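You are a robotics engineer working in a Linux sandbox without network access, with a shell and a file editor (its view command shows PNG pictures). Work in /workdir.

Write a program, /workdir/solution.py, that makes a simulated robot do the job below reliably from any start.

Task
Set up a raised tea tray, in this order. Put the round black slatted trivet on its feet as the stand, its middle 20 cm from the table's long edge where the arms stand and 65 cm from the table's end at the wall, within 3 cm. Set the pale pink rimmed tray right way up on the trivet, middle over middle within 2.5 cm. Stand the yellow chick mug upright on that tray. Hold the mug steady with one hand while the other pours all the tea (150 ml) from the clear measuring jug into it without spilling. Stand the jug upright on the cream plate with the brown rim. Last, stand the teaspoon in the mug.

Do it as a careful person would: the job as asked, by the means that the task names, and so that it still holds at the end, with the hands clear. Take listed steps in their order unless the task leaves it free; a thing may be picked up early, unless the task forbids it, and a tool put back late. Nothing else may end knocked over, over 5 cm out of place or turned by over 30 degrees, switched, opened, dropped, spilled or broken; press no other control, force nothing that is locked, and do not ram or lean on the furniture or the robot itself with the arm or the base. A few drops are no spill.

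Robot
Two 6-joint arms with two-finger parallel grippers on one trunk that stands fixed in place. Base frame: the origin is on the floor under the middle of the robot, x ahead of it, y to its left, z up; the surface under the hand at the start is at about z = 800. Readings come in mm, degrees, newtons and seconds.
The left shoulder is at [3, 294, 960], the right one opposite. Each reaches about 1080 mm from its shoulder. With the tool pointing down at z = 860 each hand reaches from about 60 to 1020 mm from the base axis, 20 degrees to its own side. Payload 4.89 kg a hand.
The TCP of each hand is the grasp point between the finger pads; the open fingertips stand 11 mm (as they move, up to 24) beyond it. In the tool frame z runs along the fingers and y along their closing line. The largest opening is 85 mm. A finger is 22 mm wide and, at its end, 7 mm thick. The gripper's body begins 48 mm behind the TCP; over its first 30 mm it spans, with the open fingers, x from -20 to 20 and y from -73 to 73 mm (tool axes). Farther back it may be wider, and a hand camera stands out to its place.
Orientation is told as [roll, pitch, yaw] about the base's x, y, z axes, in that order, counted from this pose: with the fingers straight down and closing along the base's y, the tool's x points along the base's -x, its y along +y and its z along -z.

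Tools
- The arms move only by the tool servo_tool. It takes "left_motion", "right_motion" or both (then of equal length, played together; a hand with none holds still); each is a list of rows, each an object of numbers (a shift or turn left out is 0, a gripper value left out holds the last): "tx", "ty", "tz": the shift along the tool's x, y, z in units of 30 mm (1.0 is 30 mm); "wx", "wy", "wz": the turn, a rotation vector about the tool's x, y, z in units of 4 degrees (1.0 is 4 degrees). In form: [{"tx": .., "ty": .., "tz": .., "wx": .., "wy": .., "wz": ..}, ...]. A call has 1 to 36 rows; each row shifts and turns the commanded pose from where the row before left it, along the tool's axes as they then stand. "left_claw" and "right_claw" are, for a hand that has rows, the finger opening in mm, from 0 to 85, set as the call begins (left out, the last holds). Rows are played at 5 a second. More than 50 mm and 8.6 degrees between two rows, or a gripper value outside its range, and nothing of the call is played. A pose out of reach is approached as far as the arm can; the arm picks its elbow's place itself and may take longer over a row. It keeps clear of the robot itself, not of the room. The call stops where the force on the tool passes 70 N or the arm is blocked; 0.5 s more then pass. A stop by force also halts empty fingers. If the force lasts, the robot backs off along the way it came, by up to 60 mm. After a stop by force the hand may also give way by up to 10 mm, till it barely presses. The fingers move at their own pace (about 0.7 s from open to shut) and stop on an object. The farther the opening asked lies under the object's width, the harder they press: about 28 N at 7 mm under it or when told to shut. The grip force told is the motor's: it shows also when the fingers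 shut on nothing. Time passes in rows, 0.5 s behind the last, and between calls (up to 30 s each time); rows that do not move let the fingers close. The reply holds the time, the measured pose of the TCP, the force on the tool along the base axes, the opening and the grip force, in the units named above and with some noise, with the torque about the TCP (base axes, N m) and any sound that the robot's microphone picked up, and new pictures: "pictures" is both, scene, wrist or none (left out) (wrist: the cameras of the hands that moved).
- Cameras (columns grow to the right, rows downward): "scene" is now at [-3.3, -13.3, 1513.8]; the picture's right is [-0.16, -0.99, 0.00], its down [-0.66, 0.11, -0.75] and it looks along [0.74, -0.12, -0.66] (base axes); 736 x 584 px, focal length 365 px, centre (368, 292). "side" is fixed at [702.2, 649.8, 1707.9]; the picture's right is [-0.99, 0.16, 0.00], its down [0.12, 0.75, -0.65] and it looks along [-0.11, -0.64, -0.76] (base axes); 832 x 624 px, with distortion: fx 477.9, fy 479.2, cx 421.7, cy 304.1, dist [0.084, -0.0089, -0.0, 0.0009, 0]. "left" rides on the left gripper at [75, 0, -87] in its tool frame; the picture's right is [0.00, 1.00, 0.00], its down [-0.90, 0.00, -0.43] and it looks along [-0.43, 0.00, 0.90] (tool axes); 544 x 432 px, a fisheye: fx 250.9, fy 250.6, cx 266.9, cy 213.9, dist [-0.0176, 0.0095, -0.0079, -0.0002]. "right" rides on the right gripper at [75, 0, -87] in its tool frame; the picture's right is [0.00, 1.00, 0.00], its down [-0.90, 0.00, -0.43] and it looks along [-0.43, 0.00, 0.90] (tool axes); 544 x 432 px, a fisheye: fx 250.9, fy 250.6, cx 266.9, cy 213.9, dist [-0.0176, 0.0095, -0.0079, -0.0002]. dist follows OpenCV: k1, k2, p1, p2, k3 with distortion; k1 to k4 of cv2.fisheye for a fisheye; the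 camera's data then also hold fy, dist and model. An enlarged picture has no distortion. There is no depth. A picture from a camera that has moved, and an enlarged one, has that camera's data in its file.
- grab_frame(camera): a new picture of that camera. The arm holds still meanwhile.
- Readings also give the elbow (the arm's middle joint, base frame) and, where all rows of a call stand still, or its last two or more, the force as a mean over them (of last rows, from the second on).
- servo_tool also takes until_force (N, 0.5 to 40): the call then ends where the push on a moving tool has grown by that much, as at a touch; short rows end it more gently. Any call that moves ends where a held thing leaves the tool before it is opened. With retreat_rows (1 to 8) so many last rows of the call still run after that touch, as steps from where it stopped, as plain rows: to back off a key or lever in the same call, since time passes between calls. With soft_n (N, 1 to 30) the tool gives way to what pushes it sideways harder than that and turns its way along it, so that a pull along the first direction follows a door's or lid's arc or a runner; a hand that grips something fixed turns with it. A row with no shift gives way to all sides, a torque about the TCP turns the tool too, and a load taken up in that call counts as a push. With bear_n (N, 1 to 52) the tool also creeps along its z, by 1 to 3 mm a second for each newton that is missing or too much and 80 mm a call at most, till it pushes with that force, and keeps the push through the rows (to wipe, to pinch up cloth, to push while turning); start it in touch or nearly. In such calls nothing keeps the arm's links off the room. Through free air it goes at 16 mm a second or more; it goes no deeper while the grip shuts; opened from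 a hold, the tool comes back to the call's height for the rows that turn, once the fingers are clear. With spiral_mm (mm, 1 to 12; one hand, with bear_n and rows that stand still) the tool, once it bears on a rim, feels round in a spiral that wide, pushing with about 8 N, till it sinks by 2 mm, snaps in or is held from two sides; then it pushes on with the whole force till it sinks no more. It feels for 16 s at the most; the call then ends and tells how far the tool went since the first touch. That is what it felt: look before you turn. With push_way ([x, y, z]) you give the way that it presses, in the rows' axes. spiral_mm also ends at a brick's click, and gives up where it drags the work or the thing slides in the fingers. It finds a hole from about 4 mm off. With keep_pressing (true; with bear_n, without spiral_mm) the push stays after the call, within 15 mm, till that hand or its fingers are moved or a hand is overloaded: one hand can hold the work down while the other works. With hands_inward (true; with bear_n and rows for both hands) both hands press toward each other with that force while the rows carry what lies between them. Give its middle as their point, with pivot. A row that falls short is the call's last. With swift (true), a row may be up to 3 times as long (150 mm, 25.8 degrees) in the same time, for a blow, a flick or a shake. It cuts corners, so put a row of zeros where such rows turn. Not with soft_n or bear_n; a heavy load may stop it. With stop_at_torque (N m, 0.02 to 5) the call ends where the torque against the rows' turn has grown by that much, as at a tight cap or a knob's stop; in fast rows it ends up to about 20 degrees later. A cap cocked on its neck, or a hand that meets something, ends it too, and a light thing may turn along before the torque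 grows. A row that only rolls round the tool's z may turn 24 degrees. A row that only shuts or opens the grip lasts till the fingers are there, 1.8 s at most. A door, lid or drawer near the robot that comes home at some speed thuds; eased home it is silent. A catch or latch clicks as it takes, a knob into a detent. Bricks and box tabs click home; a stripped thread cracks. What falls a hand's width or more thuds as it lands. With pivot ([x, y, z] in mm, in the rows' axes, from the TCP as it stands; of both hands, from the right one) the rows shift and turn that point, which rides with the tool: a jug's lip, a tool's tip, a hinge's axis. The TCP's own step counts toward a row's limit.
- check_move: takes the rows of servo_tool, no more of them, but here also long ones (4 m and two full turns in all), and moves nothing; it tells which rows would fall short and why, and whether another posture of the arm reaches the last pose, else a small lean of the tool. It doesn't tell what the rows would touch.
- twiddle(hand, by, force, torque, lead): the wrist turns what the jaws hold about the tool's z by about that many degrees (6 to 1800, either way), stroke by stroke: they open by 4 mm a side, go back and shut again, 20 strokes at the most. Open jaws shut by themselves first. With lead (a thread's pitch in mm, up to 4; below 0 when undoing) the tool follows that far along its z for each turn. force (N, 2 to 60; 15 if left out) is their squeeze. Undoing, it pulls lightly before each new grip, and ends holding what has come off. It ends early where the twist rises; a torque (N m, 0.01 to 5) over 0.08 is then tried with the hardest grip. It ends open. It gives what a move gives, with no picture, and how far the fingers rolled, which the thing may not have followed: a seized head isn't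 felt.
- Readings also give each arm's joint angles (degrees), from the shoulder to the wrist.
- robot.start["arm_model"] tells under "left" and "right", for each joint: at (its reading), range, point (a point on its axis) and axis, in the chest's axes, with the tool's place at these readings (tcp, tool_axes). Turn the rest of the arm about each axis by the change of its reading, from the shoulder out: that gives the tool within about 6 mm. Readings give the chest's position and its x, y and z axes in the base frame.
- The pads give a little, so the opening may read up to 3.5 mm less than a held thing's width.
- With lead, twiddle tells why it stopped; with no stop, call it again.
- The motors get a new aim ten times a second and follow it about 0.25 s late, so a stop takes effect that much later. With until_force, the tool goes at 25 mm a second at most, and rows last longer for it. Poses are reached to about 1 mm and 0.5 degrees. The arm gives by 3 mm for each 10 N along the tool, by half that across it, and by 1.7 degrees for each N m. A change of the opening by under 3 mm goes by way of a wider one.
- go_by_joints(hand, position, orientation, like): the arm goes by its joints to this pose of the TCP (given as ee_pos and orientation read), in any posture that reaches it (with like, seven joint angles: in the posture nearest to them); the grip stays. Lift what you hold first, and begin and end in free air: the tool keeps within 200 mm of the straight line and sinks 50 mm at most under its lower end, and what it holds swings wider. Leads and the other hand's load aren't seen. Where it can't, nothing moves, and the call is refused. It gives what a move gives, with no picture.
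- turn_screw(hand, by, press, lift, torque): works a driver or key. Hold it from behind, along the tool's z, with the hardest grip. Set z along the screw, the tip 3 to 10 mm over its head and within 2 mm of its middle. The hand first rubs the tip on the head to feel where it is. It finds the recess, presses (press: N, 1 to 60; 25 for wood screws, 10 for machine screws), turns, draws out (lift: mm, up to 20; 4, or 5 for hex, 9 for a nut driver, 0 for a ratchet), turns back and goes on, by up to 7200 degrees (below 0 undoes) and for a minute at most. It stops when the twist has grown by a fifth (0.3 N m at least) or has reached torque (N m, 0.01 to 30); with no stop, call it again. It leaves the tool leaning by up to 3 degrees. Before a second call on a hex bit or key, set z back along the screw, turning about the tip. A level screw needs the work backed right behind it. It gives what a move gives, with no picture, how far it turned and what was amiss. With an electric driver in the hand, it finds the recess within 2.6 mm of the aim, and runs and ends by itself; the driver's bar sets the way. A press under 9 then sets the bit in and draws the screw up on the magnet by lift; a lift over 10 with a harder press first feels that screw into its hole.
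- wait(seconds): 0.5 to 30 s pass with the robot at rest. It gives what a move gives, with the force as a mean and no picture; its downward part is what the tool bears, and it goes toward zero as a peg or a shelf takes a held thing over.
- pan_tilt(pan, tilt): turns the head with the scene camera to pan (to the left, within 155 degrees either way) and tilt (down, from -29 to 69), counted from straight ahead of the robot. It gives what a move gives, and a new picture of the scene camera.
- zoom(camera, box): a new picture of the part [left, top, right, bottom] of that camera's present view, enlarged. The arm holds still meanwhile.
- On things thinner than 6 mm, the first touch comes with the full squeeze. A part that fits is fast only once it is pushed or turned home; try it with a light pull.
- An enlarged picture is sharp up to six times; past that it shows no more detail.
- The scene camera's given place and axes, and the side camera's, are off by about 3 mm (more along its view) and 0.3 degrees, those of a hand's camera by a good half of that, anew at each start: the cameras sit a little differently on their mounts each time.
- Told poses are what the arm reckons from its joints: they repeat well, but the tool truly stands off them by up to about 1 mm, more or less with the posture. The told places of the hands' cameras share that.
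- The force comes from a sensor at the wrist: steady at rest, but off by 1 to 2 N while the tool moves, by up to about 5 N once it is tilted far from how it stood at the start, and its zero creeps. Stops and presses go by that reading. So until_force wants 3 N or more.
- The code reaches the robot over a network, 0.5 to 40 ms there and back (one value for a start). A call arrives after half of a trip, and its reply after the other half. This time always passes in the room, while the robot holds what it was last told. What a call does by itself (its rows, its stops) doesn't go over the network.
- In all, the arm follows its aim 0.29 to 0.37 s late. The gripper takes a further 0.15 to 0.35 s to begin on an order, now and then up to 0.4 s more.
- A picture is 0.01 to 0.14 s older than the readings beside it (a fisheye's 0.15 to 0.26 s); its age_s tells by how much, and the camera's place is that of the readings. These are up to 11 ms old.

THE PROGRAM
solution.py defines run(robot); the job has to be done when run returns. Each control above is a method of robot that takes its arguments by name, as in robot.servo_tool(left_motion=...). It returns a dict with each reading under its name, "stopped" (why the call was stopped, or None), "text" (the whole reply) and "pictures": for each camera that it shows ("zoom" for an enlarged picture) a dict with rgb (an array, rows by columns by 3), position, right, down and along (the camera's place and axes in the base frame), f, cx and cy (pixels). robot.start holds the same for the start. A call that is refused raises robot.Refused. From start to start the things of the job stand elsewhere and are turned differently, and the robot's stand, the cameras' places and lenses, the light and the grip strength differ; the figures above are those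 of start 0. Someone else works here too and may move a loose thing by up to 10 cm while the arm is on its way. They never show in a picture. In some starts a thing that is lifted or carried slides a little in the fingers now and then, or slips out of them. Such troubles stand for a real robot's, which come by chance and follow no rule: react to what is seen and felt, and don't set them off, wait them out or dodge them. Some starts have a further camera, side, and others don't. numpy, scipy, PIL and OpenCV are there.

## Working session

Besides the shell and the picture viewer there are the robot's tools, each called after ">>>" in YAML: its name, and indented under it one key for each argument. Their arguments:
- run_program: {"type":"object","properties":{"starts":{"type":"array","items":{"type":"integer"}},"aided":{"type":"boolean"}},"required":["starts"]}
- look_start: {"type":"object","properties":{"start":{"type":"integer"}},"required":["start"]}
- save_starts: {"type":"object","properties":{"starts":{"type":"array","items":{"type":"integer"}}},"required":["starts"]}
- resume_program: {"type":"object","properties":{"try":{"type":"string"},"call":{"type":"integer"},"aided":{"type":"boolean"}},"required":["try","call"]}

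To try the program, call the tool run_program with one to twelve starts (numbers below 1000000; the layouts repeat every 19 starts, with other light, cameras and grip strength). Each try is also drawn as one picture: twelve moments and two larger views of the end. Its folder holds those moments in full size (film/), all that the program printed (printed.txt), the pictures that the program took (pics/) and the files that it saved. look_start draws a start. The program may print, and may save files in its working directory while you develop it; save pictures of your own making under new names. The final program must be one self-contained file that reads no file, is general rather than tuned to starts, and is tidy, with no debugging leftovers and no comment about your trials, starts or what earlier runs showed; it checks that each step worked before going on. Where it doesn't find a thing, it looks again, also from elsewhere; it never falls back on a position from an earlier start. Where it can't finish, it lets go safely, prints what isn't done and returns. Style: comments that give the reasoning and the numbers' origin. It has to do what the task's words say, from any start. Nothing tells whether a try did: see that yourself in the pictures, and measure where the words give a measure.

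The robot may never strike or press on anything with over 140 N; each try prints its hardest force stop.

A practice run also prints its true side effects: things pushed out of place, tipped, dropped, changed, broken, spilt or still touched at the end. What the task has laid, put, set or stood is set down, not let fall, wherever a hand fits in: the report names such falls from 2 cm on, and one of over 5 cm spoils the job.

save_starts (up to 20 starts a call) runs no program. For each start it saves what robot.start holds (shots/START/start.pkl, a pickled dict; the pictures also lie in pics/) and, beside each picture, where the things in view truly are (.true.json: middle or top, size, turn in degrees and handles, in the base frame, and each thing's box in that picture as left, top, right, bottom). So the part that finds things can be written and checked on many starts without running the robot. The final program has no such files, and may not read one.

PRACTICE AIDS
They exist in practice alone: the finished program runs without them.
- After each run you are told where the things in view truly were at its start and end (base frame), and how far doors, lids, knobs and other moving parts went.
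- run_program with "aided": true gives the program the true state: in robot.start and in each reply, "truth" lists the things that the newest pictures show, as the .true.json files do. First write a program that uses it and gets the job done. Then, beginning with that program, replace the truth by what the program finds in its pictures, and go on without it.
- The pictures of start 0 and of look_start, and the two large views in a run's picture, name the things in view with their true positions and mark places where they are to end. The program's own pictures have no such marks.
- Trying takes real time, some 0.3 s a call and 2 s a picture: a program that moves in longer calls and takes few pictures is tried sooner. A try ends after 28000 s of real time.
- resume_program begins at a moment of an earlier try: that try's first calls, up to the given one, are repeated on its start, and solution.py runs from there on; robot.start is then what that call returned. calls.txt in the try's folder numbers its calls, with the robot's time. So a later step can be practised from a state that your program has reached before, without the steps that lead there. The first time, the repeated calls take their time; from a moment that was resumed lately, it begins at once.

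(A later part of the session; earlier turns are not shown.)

```bash
cd /workdir; ls; wc -l src/*.py; cat src/e_plans.py
```

```text
__pycache__
build.py
cache.py
close0.pkl
close1.pkl
data.py
dev.py
edit.py
ev.py
f1.txt
f2.txt
fake.py
fakelib.py
fk.sh
good_v1.py
h0a.txt
h0b.txt
h1a.txt
h1b.txt
held.py
jugs.txt
kin.py
lib.py
lint.py
margins.py
mont.py
movers.py
o1.txt
o2.txt
pics
pl0.pkl
pl1.pkl
runs
shots
showrun.py
solution.py
src
src_c6
src_c7
src_old
start0
t10.py
t11.py
t12.py
t13.py
t14.py
t15.py
t16.py
t17.py
t18.py
t19.py
t20.py
t21.py
t22.py
t23.py
t24.py
t25.py
t26.py
t27.py
t28.py
t29.py
t30.py
t31.py
t32.py
t33.py
t34.py
t35.py
t36.py
t37.py
t38.py
t39.py
t40.py
t41.py
t42.py
t43.py
t44.py
t45.py
t46.py
t6.py
t7.py
t8.py
t9.py
t_overlay.py
thash.py
tools_truth.py
truthpose.py
view
  268 src/a_geometry.py
  140 src/b_room.py
  221 src/c_arms.py
  329 src/d_vision.py
  302 src/e_plans.py
  431 src/f_job.py
   46 src/x_stub_eyes.py
   88 src/z_dev.py
   24 src/z_fault.py
 1849 total


# ------------------------------------------------------------------------------------ planning

APPROACH = 70.0  # the last straight stretch along the fingers, onto a thing and off it again
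HOVER = 25.0  # how high over its place a load stops for a last look before it is lowered
HALF_PAD = 18.0  # a tall rim is held with the pads' whole length, in case it slides in them
RUN_UP = 15.0  # how far behind the trivet the fingers come down
POINTING_DOWN = [("right", 1), ("left", 1)]  # the arms and postures for a grip from above
POURING_ARM = ("left", -1)
# A load goes at the lowest of these heights that is free, so that it can't fall far if it slips.
CARRY_HEIGHTS = np.array([22.0, 36.0, 50.0, 65.0, 80.0, 110.0, 150.0])
HEADINGS = np.arange(0.0, 360.0, 15.0)

# Ways to take a thing: the tool's poses in the thing's frame, how little each is liked, the opening
# to come with, and the least and the most that the gap may read once the fingers have it.
Grasps = namedtuple("Grasps", "poses costs opening gaps")
Grip = namedtuple("Grip", "hand posture pose opening gaps")


def rim_pinch(angle, radius, height, flare, lean, flip, beyond):
    """One finger on either side of a wall that flares outward, the tips so far beyond a spot."""
    wall = spin("z", angle) @ at(radius, 0, height) @ spin("y", flare)
    return backed(wall @ aim(90.0, lean, flip), fingertip(0.0) - beyond)


def tray_grasps():
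    """The middle of a long side, where the tray's weight has the shortest lever."""
    angle, lean, flip = grid((90, -90), np.arange(-30, 31, 10), (0, 1))
    # The lowest corner of a pad stays 7 mm over the table, clear of the tray's floor too.
    height = 7.0 + 12.0 * np.cos(np.radians(lean)) + 11.0 * np.abs(np.sin(np.radians(lean)))
    poses = rim_pinch(angle, TRAY_HALF_WIDTH - 2.5, height, 15.0, lean, flip, 12.0)
    return Grasps(poses, 2.0 * np.abs(lean), 22.0, (1.0, 9.0))


def mug_grasps():
    """The rim, away from the handle: the body is wider than the gripper opens."""
    angle, lean, flip = grid(np.arange(45, 316, 15), np.arange(-40, 41, 10), (0, 1))
    height = MUG_HEIGHT - HALF_PAD * np.cos(np.radians(lean))
    poses = rim_pinch(angle, MUG_RIM - 3.0, height, 0.0, lean, flip, HALF_PAD)
    return Grasps(poses, 0.6 * np.abs(lean), 36.0, (2.0, 17.0))


def jug_rim_grasps():
    """The rim between handle and spout; good for moving the jug, though not for pouring."""
    angle, lean, flip = grid(np.r_[45:136:15, 225:316:15], np.arange(-40, 41, 10), (0, 1))
    height = JUG_HEIGHT - HALF_PAD * np.cos(np.radians(lean))
    poses = rim_pinch(angle, JUG_RIM - 2.0, height, 4.0, lean, flip, HALF_PAD)
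    return Grasps(poses, 0.6 * np.abs(lean), 36.0, (1.0, 13.0))


def jug_hook_grasps():
    """From the side, one finger through the handle just under its top, as a hand holds a jug.

    The pads lie flat on the handle's 10 mm thick leg, 96 mm from the jug's axis. The TCP stops
    9 mm short of the leg's middle, or the inner knuckle would meet the jug's wall.
    """
    heading, lean = grid((-90, 90), (90, 75))
    poses = backed(at(96.0, 0.0, 104.0) @ aim(heading, lean, True), 9.0)
    return Grasps(poses, 90.0 - lean, 33.0, (6.0, 18.0))


def mug_handle_grasps():
    """Across the outermost part of the handle, from the side and above, leaving the mouth free."""
    lean, flip = grid((50, 60), (0, 1))
    return Grasps(at(82.0, 0.0, 72.0) @ aim(180.0, lean, flip), lean - 50.0, 45.0, (8.0, 24.0))


def spoon_grasps(leans, rolls=(0,)):
    """Across the handle 25 mm behind the middle, where it arches off the table.

    A pad's lowest corner is on the table. A lean above 0 points the fingers toward the bowl.
    A roll about the handle reaches further, but one pad then stands higher: a last resort.
    """
    lean, roll, flip = grid(leans, rolls, (0, 1))
    corner = at(-11.0 * np.sign(lean) * (1 - 2 * flip), 0.0, -fingertip(0.0))
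    height = 0.5 + 21.0 * np.abs(np.sin(np.radians(roll)))  # an open finger's back is 21 mm out
    poses = at(-25.0, 0.0, height) @ spin("x", roll) @ aim(0.0, lean, flip) @ corner
    return Grasps(poses, 20.0 * np.abs(roll), 28.0, (1.0, 13.0))


FROM_ABOVE = {"tray": tray_grasps(), "mug": mug_grasps(), "jug": jug_rim_grasps(),
              "spoon": spoon_grasps(range(-40, 41, 10), (0, -6, 6, -12, 12))}


def pour_path(mug, heading):
    """The jug's poses from upright beside the mug to empty, its spout toward the heading.

    Tea 23 mm deep reaches the lip at a tilt of about 68 degrees and is gone by 90. So by 62 the
    lip is in its place, 20 mm over the rim and 12 mm short of the axis to allow for the stream's
    throw. Before that it is further back and higher, to keep the jug off the mug and the tray.
    """
    tilt = np.arange(0.0, 106.0)
    early = np.clip(1.0 - tilt / 62.0, 0.0, 1.0)
    lip = at(-12.0 - 78.0 * early, 0.0, MUG_HEIGHT + 20.0 + 62.0 * np.sqrt(early * (2.0 - early)))
    jug_from_lip = placed(-JUG_LIP, 0.0, -JUG_HEIGHT, 180.0)
    return placed(*place_of(mug), heading) @ lip @ spin("y", tilt) @ jug_from_lip


def joint_travel(grip, start, ends):
    """The cost of going from one tool pose to others: a tenth of the largest turn of a joint."""
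    q = joints_for(np.concatenate([ends, [start]]), grip.hand, grip.posture)[0]
    return 0.1 * np.abs(q[:-1] - q[-1]).max(-1)


class Planner:
    """Chooses among the ways to look at, take and carry a thing. The lowest cost wins."""

    def __init__(self, arms, room):
        self.arms, self.room = arms, room

    def effort(self, hand, posture, poses):
        """How far the joints have to go; changing the posture counts as a long way."""
        apart = np.abs(joints_for(poses, hand, posture)[0] - self.arms.joints(hand)).max(-1)
        return 0.1 * apart + 20.0 * (posture != self.arms.posture(hand))

    def viewpoint(self, hand, point, standoff, slant):
        """The cost and the tool pose of the best view down on a point, at about that slant."""
        tilt, heading, roll = grid(range(0, 49, 12), range(0, 360, 30), range(0, 360, 30))
        sight = at(*point) @ spin("z", heading) @ spin("y", 180.0 - tilt) @ spin("z", roll)
        # The point shows 10 degrees off the picture's middle, on the side away from the fingers.
        poses = backed(sight, standoff) @ spin("y", -10.0) @ inv(CAMERA_IN_TOOL)
        spare = self.arms.spare(hand, 1, poses, WIDE_OPEN)
        costs = np.abs(tilt - slant) - 0.5 * spare + self.effort(hand, 1, poses)
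        costs[spare < 5.0] = np.inf
        return costs.min(), poses[costs.argmin()]

    def room_to_grip(self, name, hand, posture, tools, opening):
        """The room to spare for coming to these tool poses along the fingers, or leaving them."""
        touching, before = (name, "table"), backed(tools, APPROACH)
        return np.minimum(self.arms.spare(hand, posture, tools, opening, touching),
                          self.arms.spare(hand, posture, before, WIDE_OPEN, touching))

    def grips(self, name, pose, grasps, arms):
        """The grips that reach a thing in this pose, with their costs, the best first."""
        found, tools = [], pose @ grasps.poses
        for hand, posture in arms:
            spare = self.room_to_grip(name, hand, posture, tools, grasps.opening)
            costs = grasps.costs - 2.0 * spare + self.effort(hand, posture, tools)
            found += [(costs[i], Grip(hand, posture, grasps.poses[i], grasps.opening, grasps.gaps))
                      for i in np.flatnonzero(spare >= 0)]
        return sorted(found, key=first)

    def courses(self, start, end):
        """Poses on the table from start to end: straight, then bowed, turning either way round."""
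        leg = (place_of(end) - place_of(start)) * [1, 1, 0]
        short = wrapped(yaw_of(end) - yaw_of(start))
        for bow, turn in product((0, 70, -70, 150, -150), (short, short - 360.0 * np.sign(short))):
            count = int(max((norm(leg) + 2 * abs(bow)) / 12.0, abs(turn) / 4.0)) + 2
            share = np.linspace(0, 1, count)
            aside = np.outer(bow * np.sin(np.pi * share), way(heading_of(leg) + 90.0))
            spots = place_of(start) + np.outer(share, leg) + aside
            if not bow or self.room.over_table(spots).all():  # a load that slips has to land on it
                yield placed(spots[:, 0], spots[:, 1], TABLE_Z, yaw_of(start) + turn * share)

    def carry_path(self, name, grip, start, end):
        """The tool's path that takes an upright thing low over the table to the end, or None."""
        arm, gap = (grip.hand, grip.posture), grip.gaps[1]
        clear = 30.0 if name == "tray" else 20.0  # a tray held by its rim sags on the far side
        for course in self.courses(start, end):
            layers = raised(course[:, None], CARRY_HEIGHTS)
            q, free = joints_for(layers @ grip.pose, *arm)
            if free.max(1).min() < 0 or np.abs(np.diff(q[:, 2], axis=0)).max() > JOINT_JUMP:
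                continue
            room = self.room.clearance(balls_at(layers, LOADS[name]), (name,))
            # It may stand close by the wall; then the room asked for grows as it comes away.
            away = np.linspace(0.0, 0.2 * level_distance(start, end), len(course))[:, None] - 1.0
            needed = np.minimum(room[0].max() + away, room[-1].max() + away[::-1])
            fits = room >= np.minimum(clear, needed)
            fits &= self.arms.spare(*arm, layers @ grip.pose, gap, (name,)) >= 0
            if not fits.any(1).all():
                continue
            heights = uniform_filter1d(maximum_filter1d(CARRY_HEIGHTS[fits.argmax(1)], 7), 7)
            aloft = raised(course, heights)
            path = np.concatenate([line(start, aloft[0]), aloft, line(aloft[-1], end)]) @ grip.pose
            if self.arms.path_spare(*arm, path, gap, (name, "table")) >= 0:
                return path
        return None

    def transfer(self, name, grips, start, targets, costs):
        """The best of the grips with the best of the target poses that it can be carried to."""
        options = []
        for cost, grip in grips[:80]:
            tools = targets @ grip.pose
            spare = self.room_to_grip(name, grip.hand, grip.posture, tools, grip.opening)
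            total = cost + costs - 2.0 * spare + joint_travel(grip, start @ grip.pose, tools)
            best = np.argsort(np.where(spare >= 0, total, np.inf))[:12]
            options += [(total[i], grip, targets[i]) for i in best if spare[i] >= 0]
        for _, grip, target in sorted(options, key=first)[:60]:
            if self.carry_path(name, grip, start, raised(target, HOVER)) is not None:
                return grip, target
        raise Trouble(f"no grip takes the {name} to its place")

    def free_spots(self, name):
        """Upright poses on the bare table, and their costs, to set a thing down in."""
        here = self.room.things[name]
        x, y, yaw = grid(range(110, 540, 60), range(200, 1130, 60), range(0, 360, 30))
        spots = self.room.on_table(x, y, yaw)
        room = self.room.clearance(balls_at(spots, LOADS[name]), (name, "table"))
        apart = level_distance(spots, here) + angle_between(spots, here)
        costs = 0.1 * apart - 0.3 * np.minimum(room, 100.0)
        return spots[room > 30.0], costs[room > 30.0]

    def better_spots(self, name, wanted, arm, works=lambda spot: True):
        """Poses on the table, and their costs, from which one of the wanted grasps works."""
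        spots, costs = self.free_spots(name)
        tools = spots[:, None] @ wanted.poses
        spare = self.room_to_grip(name, *arm, tools, wanted.opening).max(1, initial=0.0)
        costs = np.where(spare > 15.0, costs - 3.0 * spare, np.inf)
        good = [i for i in np.argsort(costs)[:40] if np.isfinite(costs[i]) and works(spots[i])]
        if not good:
            raise Trouble(f"no place on the table gives a better hold on the {name}")
        # Where no grip gets it that far, a spot on the way will do for now.
        best = spots[good[0]]
        poor = 200.0 + level_distance(spots, best) + 0.5 * angle_between(spots, best)
        rest = np.argsort(poor)[:300]
        return np.concatenate([spots[good], spots[rest]]), np.concatenate([costs[good], poor[rest]])

    def push(self, trivet, goal):
        """The hand, and its poses at both ends, for pushing the trivet to the goal.

        Where no hand gets behind it, or something is in its way, it is first pushed aslant.
        """
        # Fingers 85 apart meet the edge 79.3 behind the middle; their front corners are put there,
        # level with the ring. They may stand askew of the course and lean, to get by things.
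        askew, lean, flip = grid((0, -15, 15), (0, 15, -15, -30), (0, 1))
        corners = at(-79.3 + 8.0 * np.tan(np.radians(np.minimum(lean, 0.0))), 0.0, 9.0)
        tool_from_corners = aim(0.0, lean, flip) @ at(11.0 - 22.0 * flip, 0.0, -11.0)
        behind = spin("z", askew) @ corners @ tool_from_corners
        costs, touching = np.abs(askew) + 2.0 * np.abs(lean), ("trivet", "table")
        leg = place_of(goal) - place_of(trivet)
        for veer in (0.0, 25.0, -25.0, 50.0, -50.0, 75.0, -75.0):
            course = placed(*place_of(trivet), heading_of(leg) + veer)
            length = norm(leg) if veer == 0.0 else 50.0
            swept = balls_at(line(course, course @ at(length))[1:], LOADS["trivet"])
            if self.room.clearance(swept, touching).min() < 0:
                continue
            options = []
            for (hand, posture), i in product(POINTING_DOWN, range(len(behind))):
                start, end = course @ at(np.array([-RUN_UP, length])) @ behind[i]
                path = line(raised(start, APPROACH), start, end)
                spare = self.arms.path_spare(hand, posture, path, WIDE_OPEN, touching)
                if spare >= 0:
                    cost = costs[i] - 2.0 * spare + self.effort(hand, posture, start)
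                    options.append((cost, hand, start, end))
            if options:
                return min(options, key=first)[1:]
        raise Trouble("no hand can push the trivet toward its place")

    def pours(self, hooks, holder):
        """The ways to pour with these grasps: (cost, the grasp's index, the jug's poses)."""
        found = []
        for heading in HEADINGS:
            path = pour_path(self.room.things["mug"], heading)
            jug = balls_at(path[::3], LOADS["jug"])
            room = min(distance_to_balls(jug, self.arms.planned_shape(holder)).min() - 15.0,
                       self.room.clearance(jug, ("jug", "mug")).min() - 5.0)
            for i, tools in enumerate(path[::3] @ hooks.poses[:, None]):
                spare = self.arms.path_spare(*POURING_ARM, tools, hooks.gaps[1], ("jug",))
                if min(room, spare) >= 0:
                    found.append((-3.0 * min(room, spare), i, path))
        return found

    def pour_from(self, jug, hooks, pours):
        """The best grip on a jug in this pose, and the pour that it can be carried to, or None."""
        options = [(cost + extra + 0.1 * abs(wrapped(yaw_of(path[0]) - yaw_of(jug))), grip, path)
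                   for cost, grip in self.grips("jug", jug, hooks, [POURING_ARM])
                   for extra, i, path in pours if np.array_equal(hooks.poses[i], grip.pose)]
        for _, grip, path in sorted(options, key=first)[:8]:
            if self.carry_path("jug", grip, jug, path[0]) is not None:
                return grip, path
        return None

    def room_to_lower(self, grip, tools, height, touching):
        """The room to spare at these tool poses and that much higher."""
        both = np.stack([tools, raised(tools, height)])
        return self.arms.spare(grip.hand, grip.posture, both, grip.opening, touching).min(0)

    def spoon_into_mug(self, grips):
        """The best of the grips on the spoon and the tool's pose in the mug, or None."""
        # Bowl down and 12 degrees off the vertical, with the fingers coming in over the middle.
        floor = placed(*place_of(raised(self.room.things["mug"], MUG_FLOOR)), HEADINGS)
        targets = floor @ at(10.0) @ spin("y", 78.0) @ at(-SPOON_HALF_LENGTH, 0.0, -8.0)
        options = []
        for cost, grip in grips:
            tools, start = targets @ grip.pose, self.room.things["spoon"] @ grip.pose
            spare = self.room_to_lower(grip, tools, MUG_HEIGHT + HOVER, ("mug",))
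            costs = cost - 2.0 * spare + joint_travel(grip, start, tools)
            options += [(costs[i], grip, tools[i]) for i in np.flatnonzero(spare >= 0)]
        return min(options, key=first)[1:] if options else None

    def spoon_way(self, grip, goal):
        """The tool's stops on the way from where the spoon lay to over its place in the mug.

        Level, the spoon has only the last few mm of the fingertips to hold it; hanging, it has the
        length of its handle. So it is turned bowl down low over the bare table, not over the tray.
        """
        spots, costs = self.free_spots("spoon")
        low = at(*(place_of(spots) - place_of(self.room.things["mug"]) + 35.0 * UP).T) @ goal
        costs[self.room_to_lower(grip, low, MUG_HEIGHT, ("spoon",)) <= 15.0] = np.inf
        turned, over = low[costs.argmin()], raised(goal, MUG_HEIGHT + HOVER)
        return [turned, raised(turned, MUG_HEIGHT), over] if np.isfinite(costs.min()) else [over]
```

```bash
cd /workdir; cat src/f_job.py
```

```text
# ------------------------------------------------------------------------------------ the job

TRIVET_PLACE = (200.0, 650.0)  # from the table's long edge and from its end at the wall
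HANDLE_HEADING = -100.0  # the mug's handle points at the right arm, away from the pouring hand
# How high the top of each thing is, and from how far a hand's camera has all of it in view.
# They are sought in this order, so that the plate's dark rim is not taken for the trivet's ring.
VIEWS = {"plate": (PLATE_HEIGHT, 280.0), "trivet": (TRIVET_HEIGHT, 280.0),
         "tray": (TRAY_HEIGHT, 320.0), "mug": (MUG_HEIGHT, 200.0), "jug": (JUG_HEIGHT, 220.0),
         "spoon": (10.0, 230.0)}


class Handling:
    """Finding, taking and putting down the things."""

    def __init__(self, robot):
        self.room = Room()
        self.things = self.room.things
        self.arms = Arms(robot, self.room)
        self.plan = Planner(self.arms, self.room)
        self.eyes = Eyes(robot, self.arms, self.room)
        self.gripping = self.arms.gripping
        self.measured = set()  # the things measured from above since they were last touched
        self.tea_seen = self.spoon_seen = False  # in the mug, when it was last measured
        self.misses = Counter()  # failed tries at a thing since it was last gripped
        self.doubted = {}  # where a thing was thought to be when a close look missed it

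    def clear_view(self):
        self.arms.park(*HANDS)

    def look_down(self, point, standoff, slant):
        """A picture of a point from above, by whichever free hand gets the better view."""
        cost, pose, hand = min(((*self.plan.viewpoint(hand, point, standoff, slant), hand)
                                for hand in HANDS if not self.gripping[hand]), key=first)
        if not np.isfinite(cost):
            return self.eyes.from_head(point, standoff)
        self.arms.travel(hand, pose, 1)
        return self.eyes.from_hand(hand)

    def table_views(self, corner):
        """Pictures of the table's corner from different places, taken as they are needed."""
        self.clear_view()
        yield self.eyes.from_hand("right")
        yield self.eyes.from_head(corner + [200.0, 380.0, 0.0])
        for shift in at(np.array([90.0, 0.0, 150.0]), np.array([40.0, 150.0, 120.0])):
            self.arms.travel("right", shift @ PARK["right"], 1)
            yield self.eyes.from_hand("right")

    def find_table(self):
        """Find the table's corner at the wall, ahead and to the right. Two views must agree."""
        guess, corners = at(400.0, -600.0, TABLE_Z), []
        for picture in self.table_views(place_of(guess)):
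            corner = picture.table_corner(guess, 380.0)
            if corner is None:
                continue
            for earlier in corners:
                if level_distance(earlier @ at(*TRIVET_PLACE), corner @ at(*TRIVET_PLACE)) < 20.0:
                    return between(earlier, corner, 0.5)
            corners.append(corner)
        raise Trouble("the table's corner at the wall was not found")

    def search(self, names):
        """Look over the table with the head, in three overlapping parts. Tells what was found."""
        self.clear_view()
        points = place_of(self.room.on_table(330.0, np.array([200.0, 620.0, 1040.0])))
        pictures, found = [self.eyes.from_head(point + 40.0 * UP, 450.0) for point in points], []
        for name in names:
            fits = [self.eyes.locate(name, *view, 450.0) for view in zip(pictures, points)]
            if any(fits):
                self.things[name] = max(filter(None, fits), key=first)[1]
                found.append(name)
        return found

    def places_to_look(self, name):
        """Points and slants: where a thing was, where the head sees it, and all over the table.

        The view that led to a miss may mislead again, so each miss changes the slant.
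        """
        slant = 12.0 * (self.misses[name] % 3)
        if name in self.things:
            yield place_of(self.things[name]), slant
        if self.search([name]):
            yield place_of(self.things[name]), slant
        if name in self.things:
            yield place_of(self.things[name]), 0.0 if slant else 24.0
        for y, x in zip(*grid(range(150, 1200, 250), (160, 440))):
            yield place_of(self.room.on_table(x, y)), 0.0

    def measure(self, name):
        """The pose of a thing, measured from above unless that is done and still holds."""
        if name in self.measured:
            return self.things[name]
        top, standoff = VIEWS[name]
        for point, slant in self.places_to_look(name):
            for _ in range(2):  # once more if it shows far off the middle of the picture
                picture = self.look_down(point + top * UP, standoff + 2.0 * slant, slant)
                fit = self.eyes.locate(name, picture, point, 220.0)
                if fit is None:
                    break
                self.things[name] = fit[1]
                if norm(place_of(fit[1]) - point) < 45.0:
                    self.measured.add(name)
                    self.note_surroundings(name, picture)
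                    return fit[1]
                point = place_of(fit[1])
        raise Trouble(f"the {name} was not found")

    def note_surroundings(self, name, picture):
        """The picture that measures a thing also shows what is under it, and what is in the mug."""
        if name == "mug":
            self.tea_seen, self.spoon_seen = self.eyes.look_into_mug(picture)
        bearer = self.room.support(name, place_of(self.things[name]))[0]
        if bearer in ("tray", "plate"):
            self.confirm(bearer, picture)

    def confirm(self, name, picture, must_show=True):
        """Look at a thing while coming to it: someone may have moved it since it was measured."""
        known = self.things[name]
        if name in self.doubted and level_distance(self.doubted[name], known) < 8.0:
            return  # close looks miss it here, though the better one from above finds it
        shows, elsewhere = self.eyes.recheck(name, picture)
        if elsewhere is not None:
            self.things[name] = elsewhere
        if elsewhere is not None or (must_show and not shows):
            self.doubted[name] = known
            self.measured.discard(name)
            raise Trouble(f"the {name} is no longer seen where it was")

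    def reach_for(self, hand, name, stops):
        """Creep through the stops toward a thing, looking before each stretch and at the end."""
        for stop in stops:
            self.confirm(name, self.eyes.from_hand(hand))
            met = self.arms.feel(hand, stop, 6.0)
            if met and distance(self.arms.aimed[hand], stops[-1]) > 5.0:
                self.measured.discard(name)
                raise Trouble(f"the fingers met something on their way to the {name}")
        self.confirm(name, self.eyes.from_hand(hand))

    def close_on(self, name, grip):
        """Bring the fingers round a thing and close them on it, or else back off again."""
        arms, hand, goal = self.arms, grip.hand, self.things[name] @ grip.pose
        # The spoon's handle is so low that the fingers come straight down and feel for the table.
        stops = raised(goal, np.array([70.0, 35.0, 8.0])) if name == "spoon" else backed(
            goal, APPROACH * np.array([1.0, 0.5, 0.0]))
        arms.travel(hand, stops[0], grip.posture)
        arms.set_fingers(hand, grip.opening)
        try:
            self.reach_for(hand, name, stops[1:])
            self.measured.discard(name)
            if name == "spoon":
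                arms.feel(hand, raised(goal, -8.0), 3.0)
                arms.go(hand, raised(arms.aimed[hand], 0.5))
            arms.set_fingers(hand, 0.0)
            self.check_grip(name, grip)
        except Trouble:
            self.misses[name] += 1
            arms.set_fingers(hand, grip.opening)
            arms.go(hand, stops[0], step=15.0)
            raise
        self.gripping[hand], self.misses[name] = grip, 0

    def check_grip(self, name, grip):
        gap = self.arms.gap(grip.hand)
        if not grip.gaps[0] <= gap <= grip.gaps[1]:
            raise Trouble(f"the {name} is not between the fingers (gap {gap:.1f} mm)")

    def take(self, name, grip):
        self.close_on(name, grip)
        self.arms.holding[grip.hand] = (name, grip.pose)
        self.arms.go(grip.hand, raised(self.arms.aimed[grip.hand], 18.0), step=6.0)
        self.check_grip(name, grip)

    def confirm_under(self, hand, name):
        """A last look at what a load is to stand on or in, from two sides: the load hides much."""
        point = place_of(self.things[name])
        for picture in (self.eyes.from_hand(hand), self.eyes.from_head(point, 250.0)):
            self.confirm(name, picture, must_show=False)

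    def held_pose(self, hand):
        return self.arms.aimed[hand] @ inv(self.arms.holding[hand][1])

    def carry(self, hand, end):
        name = self.arms.holding[hand][0]
        path = self.plan.carry_path(name, self.gripping[hand], self.held_pose(hand), end)
        if path is None:
            raise Trouble(f"there is no free way for the {name}")
        self.arms.follow(hand, path, step=20.0, turn=5.0)
        self.check_grip(name, self.gripping[hand])

    def set_down(self, hand, target):
        """Carry the held thing to the target, lower it till it stands, and let go."""
        name, grasp = self.arms.holding[hand]
        self.carry(hand, raised(target, HOVER))
        bearer = self.room.support(name, place_of(target))[0]
        if bearer != "table":
            self.confirm_under(hand, bearer)
        if not self.arms.feel(hand, raised(target @ grasp, -10.0)):
            raise Trouble(f"nothing bears the {name} where it should stand")
        self.things[name] = target
        self.let_go(hand)

    def let_go(self, hand):
        arms, grip = self.arms, self.gripping[hand]
        arms.set_fingers(hand, grip.opening)
        arms.holding[hand] = self.gripping[hand] = None
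        arms.go(hand, backed(arms.aimed[hand], APPROACH), step=15.0)

    def move(self, name, targets, costs):
        """Take a thing from above and set it down in one of the target poses."""
        for load in self.loads_on(name):
            self.measure(load)
            self.move(load, *self.plan.free_spots(load))
        here = self.measure(name)
        grips = self.plan.grips(name, here, FROM_ABOVE[name], POINTING_DOWN)
        grip, target = self.plan.transfer(name, grips, here, targets, costs)
        self.take(name, grip)
        if name in self.loads_on("tray"):  # a load far off the middle may have had it tipped
            self.measured.discard("tray")
        self.set_down(grip.hand, target)

    def loads_on(self, bearer):
        return [name for name, pose in self.things.items() if pose[2, 3] > TABLE_Z + 1.0
                and self.room.support(name, place_of(pose))[0] == bearer]

    def put_back(self, hand):
        """Set a held thing down where it was taken, or at worst on whatever is under it."""
        arms, (name, grasp) = self.arms, self.arms.holding[hand]
        try:
            self.check_grip(name, self.gripping[hand])
            if name == "spoon":  # it may hang steeply, and has to be turned level in free air
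                arms.travel(hand, raised(self.things[name], 45.0) @ grasp)
            self.set_down(hand, self.things[name])
        except Trouble:
            if self.gripping[hand]:
                now = self.held_pose(hand)
                self.things[name] = self.room.at_rest(name, now)  # it will be looked for there
                if arms.gap(hand) >= self.gripping[hand].gaps[0]:
                    arms.feel(hand, raised(arms.aimed[hand], TABLE_Z - 10.0 - now[2, 3]))

    def release(self):
        """Set down whatever is still held, and let go with both hands."""
        for hand in sorted(HANDS, key=lambda hand: not self.arms.holding[hand]):
            if self.arms.holding[hand]:
                self.put_back(hand)
            if self.gripping[hand]:
                self.let_go(hand)


class Job(Handling):
    """The steps. Each tells whether it is seen to be done, and if not, works toward that."""

    def __init__(self, robot):
        super().__init__(robot)
        self.jug_tipped = self.spoon_brought = False

    def trivet_step(self):
        if self.room.corner is None:
            self.room.corner = self.find_table()
            self.search(VIEWS)
        goal, trivet = self.room.on_table(*TRIVET_PLACE), self.measure("trivet")
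        # The task allows 30 mm. It is worth getting closer only while the trivet is bare.
        if level_distance(trivet, goal) < (20.0 if self.loads_on("trivet") else 8.0):
            return True
        for load in self.loads_on("trivet"):
            self.measure(load)
            self.move(load, *self.plan.free_spots(load))
        self.push_trivet(*self.plan.push(trivet, goal))
        return False

    def push_trivet(self, hand, start, end):
        """The trivet is too flat to grip: two open fingers at its edge slide it and centre it."""
        arms = self.arms
        arms.travel(hand, raised(start, APPROACH), 1)
        try:
            self.reach_for(hand, "trivet", [raised(start, APPROACH / 2.0), start])
            self.measured.discard("trivet")
            # Sliding it takes about 3 N; far more means that it has run into something.
            blocked = arms.go(hand, end, step=5.0, until_force=15.0)
            course = unit(place_of(end) - place_of(start))
            slid = place_of(arms.aimed[hand]) - place_of(start) - RUN_UP * course
            self.things["trivet"] = at(*slid[:2]) @ self.things["trivet"]
            arms.go(hand, at(*(-10.0 * course)) @ arms.aimed[hand], step=15.0)
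        finally:
            arms.go(hand, raised(arms.aimed[hand], APPROACH), step=15.0)
        if blocked:
            raise Trouble("the trivet has run into something")

    def tray_step(self):
        tray, trivet = self.measure("tray"), self.things["trivet"]
        # The task allows 25 mm, and either of the two may be measured 4 mm off.
        if level_distance(tray, trivet) < (17.0 if self.loads_on("tray") else 10.0):
            return True
        yaw = yaw_of(self.room.corner) + np.add(*grid((90, -90), (0, -15, 15)))
        targets = placed(*place_of(raised(trivet, TRIVET_HEIGHT)), yaw)
        self.move("tray", targets, np.abs(wrapped(yaw - yaw_of(tray))))
        return False

    def mug_step(self):
        if self.gripping["right"]:
            return True
        mug, middle = self.measure("mug"), raised(self.things["tray"], TRAY_FLOOR)
        ready = self.room.jug_emptied or abs(wrapped(yaw_of(mug) - HANDLE_HEADING)) < 40.0
        if level_distance(mug, middle) < 30.0 and ready:
            return True
        # If the wrist can't turn the handle all the way, it is turned further on the tray.
        off = np.arange(-180.0, 180.0, 15.0)
        costs = 0.5 * np.abs(off) + 150.0 * (np.abs(off) > 25.0)
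        self.move("mug", placed(*place_of(middle), HANDLE_HEADING + off), costs)
        return False

    def pour_step(self):
        if self.room.jug_emptied or (self.jug_tipped and self.tea_seen):
            self.room.jug_emptied = True
            return True
        arms, plan, mug = self.arms, self.plan, self.things["mug"]
        self.measure("plate")
        jug = self.measure("jug")
        holds = plan.grips("mug", mug, mug_handle_grasps(), POINTING_DOWN[:1])
        if not holds:
            raise Trouble("the right hand can't reach the mug's handle")
        hold, hooks = holds[0][1], jug_hook_grasps()
        holder = arm_shape(hold.hand, hold.posture, mug @ hold.pose, hold.opening)
        with arms.imagined(hold.hand, holder):
            pours = plan.pours(hooks, hold.hand)
            chosen = plan.pour_from(jug, hooks, pours)
            if chosen is None:
                wanted = hooks._replace(poses=hooks.poses[sorted({i for _, i, _ in pours})])
                spots = plan.better_spots("jug", wanted, POURING_ARM,
                                          lambda spot: plan.pour_from(spot, hooks, pours))
        if chosen is None:  # the handle is out of reach or points a bad way
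            self.move("jug", *spots)
            return False
        hook, path = chosen
        self.close_on("mug", hold)
        self.take("jug", hook)
        self.carry(hook.hand, path[0])
        self.check_grip("mug", hold)
        full = arms.weigh(hook.hand)
        self.tip_jug(hook.hand, path @ hook.pose)
        self.check_grip("jug", hook)
        self.jug_tipped = True
        if full - arms.weigh(hook.hand) < 0.8:  # 150 ml weigh 1.5 N
            raise Trouble("the jug has not got lighter by the tea's weight")
        self.room.jug_emptied = True
        return True

    def tip_jug(self, hand, path):
        """Tip the jug along the path, whose poses are one degree apart, and right it again."""
        arms = self.arms
        try:
            arms.follow(hand, path[:63], step=15.0, turn=3.0)
            arms.follow(hand, path[63:], turn=0.7)  # slowly, for a thin stream
            arms.play(hand, [path[-1]] * 15)  # three seconds for the last drops
        finally:
            reached = angle_between(path, arms.aimed[hand]).argmin()
            arms.follow(hand, path[reached::-1], step=15.0, turn=3.0)

    def jug_step(self):
        hand, plate = POURING_ARM[0], self.measure("plate")
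        targets = placed(*place_of(raised(plate, PLATE_FLOOR)), HEADINGS)
        if self.arms.holding[hand]:
            grips = [(0.0, self.gripping[hand])]
            _, target = self.plan.transfer("jug", grips, self.held_pose(hand), targets, 0.0)
            self.set_down(hand, target)
            self.release()
        elif level_distance(self.measure("jug"), plate) < 15.0:
            return True
        else:
            self.move("jug", targets, 0.0)
        return False

    def spoon_step(self):
        if self.spoon_brought and self.spoon_seen:
            return True
        arms, steep = self.arms, spoon_grasps((30, 40, 50))
        spoon = self.measure("spoon")
        chosen = self.plan.spoon_into_mug(self.plan.grips("spoon", spoon, steep, POINTING_DOWN))
        if chosen is None:  # it lies so that the fingers can't lean toward its bowl
            self.move("spoon", *self.plan.better_spots("spoon", steep, POINTING_DOWN[0]))
            return False
        grip, goal = chosen
        hand = grip.hand
        self.take("spoon", grip)
        arms.go(hand, raised(arms.aimed[hand], 25.0), step=12.0)
        self.check_grip("spoon", grip)
        self.spoon_brought = True
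        self.measured.discard("mug")  # however this ends, the next round looks into the mug
        stops = self.plan.spoon_way(grip, goal)
        for stop in stops:
            arms.travel(hand, stop)
            self.check_grip("spoon", grip)
        self.confirm_under(hand, "mug")
        arms.feel(hand, raised(goal, -8.0), 3.0)
        if arms.aimed[hand][2, 3] > goal[2, 3] + 40.0:
            arms.go(hand, stops[-1], step=15.0)
            raise Trouble("the spoon met something before the mug's floor")
        del self.things["spoon"]
        self.let_go(hand)
        return False


def run(robot):
    job = Job(robot)
    steps = {"put the trivet in its place": job.trivet_step,
             "set the tray on the trivet": job.tray_step,
             "stand the mug on the tray": job.mug_step,
             "pour the tea into the mug": job.pour_step,
             "stand the jug on the plate": job.jug_step,
             "stand the spoon in the mug": job.spoon_step}
    # Each round goes through the steps from the first, so one that has come undone is done again.
    rounds, troubled, to_do = Counter(), False, list(steps)
    while to_do and rounds[to_do[0]] < 8:
        try:
            if troubled:
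                job.release()
            troubled, to_do = False, list(steps)
            while to_do and steps[to_do[0]]():
                to_do.pop(0)
        except (Trouble, robot.Refused) as trouble:
            print(f"Trying to {to_do[0]}: {trouble}.")
            troubled = True
        rounds.update(to_do[:1])
    for ending in (job.release, job.clear_view):
        try:
            ending()
        except (Trouble, robot.Refused) as trouble:
            print(f"Taking the hands away: {trouble}.")
    if job.room.jug_emptied and not job.tea_seen:
        to_do.append("pour the tea into the mug (the jug is empty, but no tea shows in the mug)")
    print("Not done: " + "; ".join(to_do) + "." if to_do else "All steps are done.")
```

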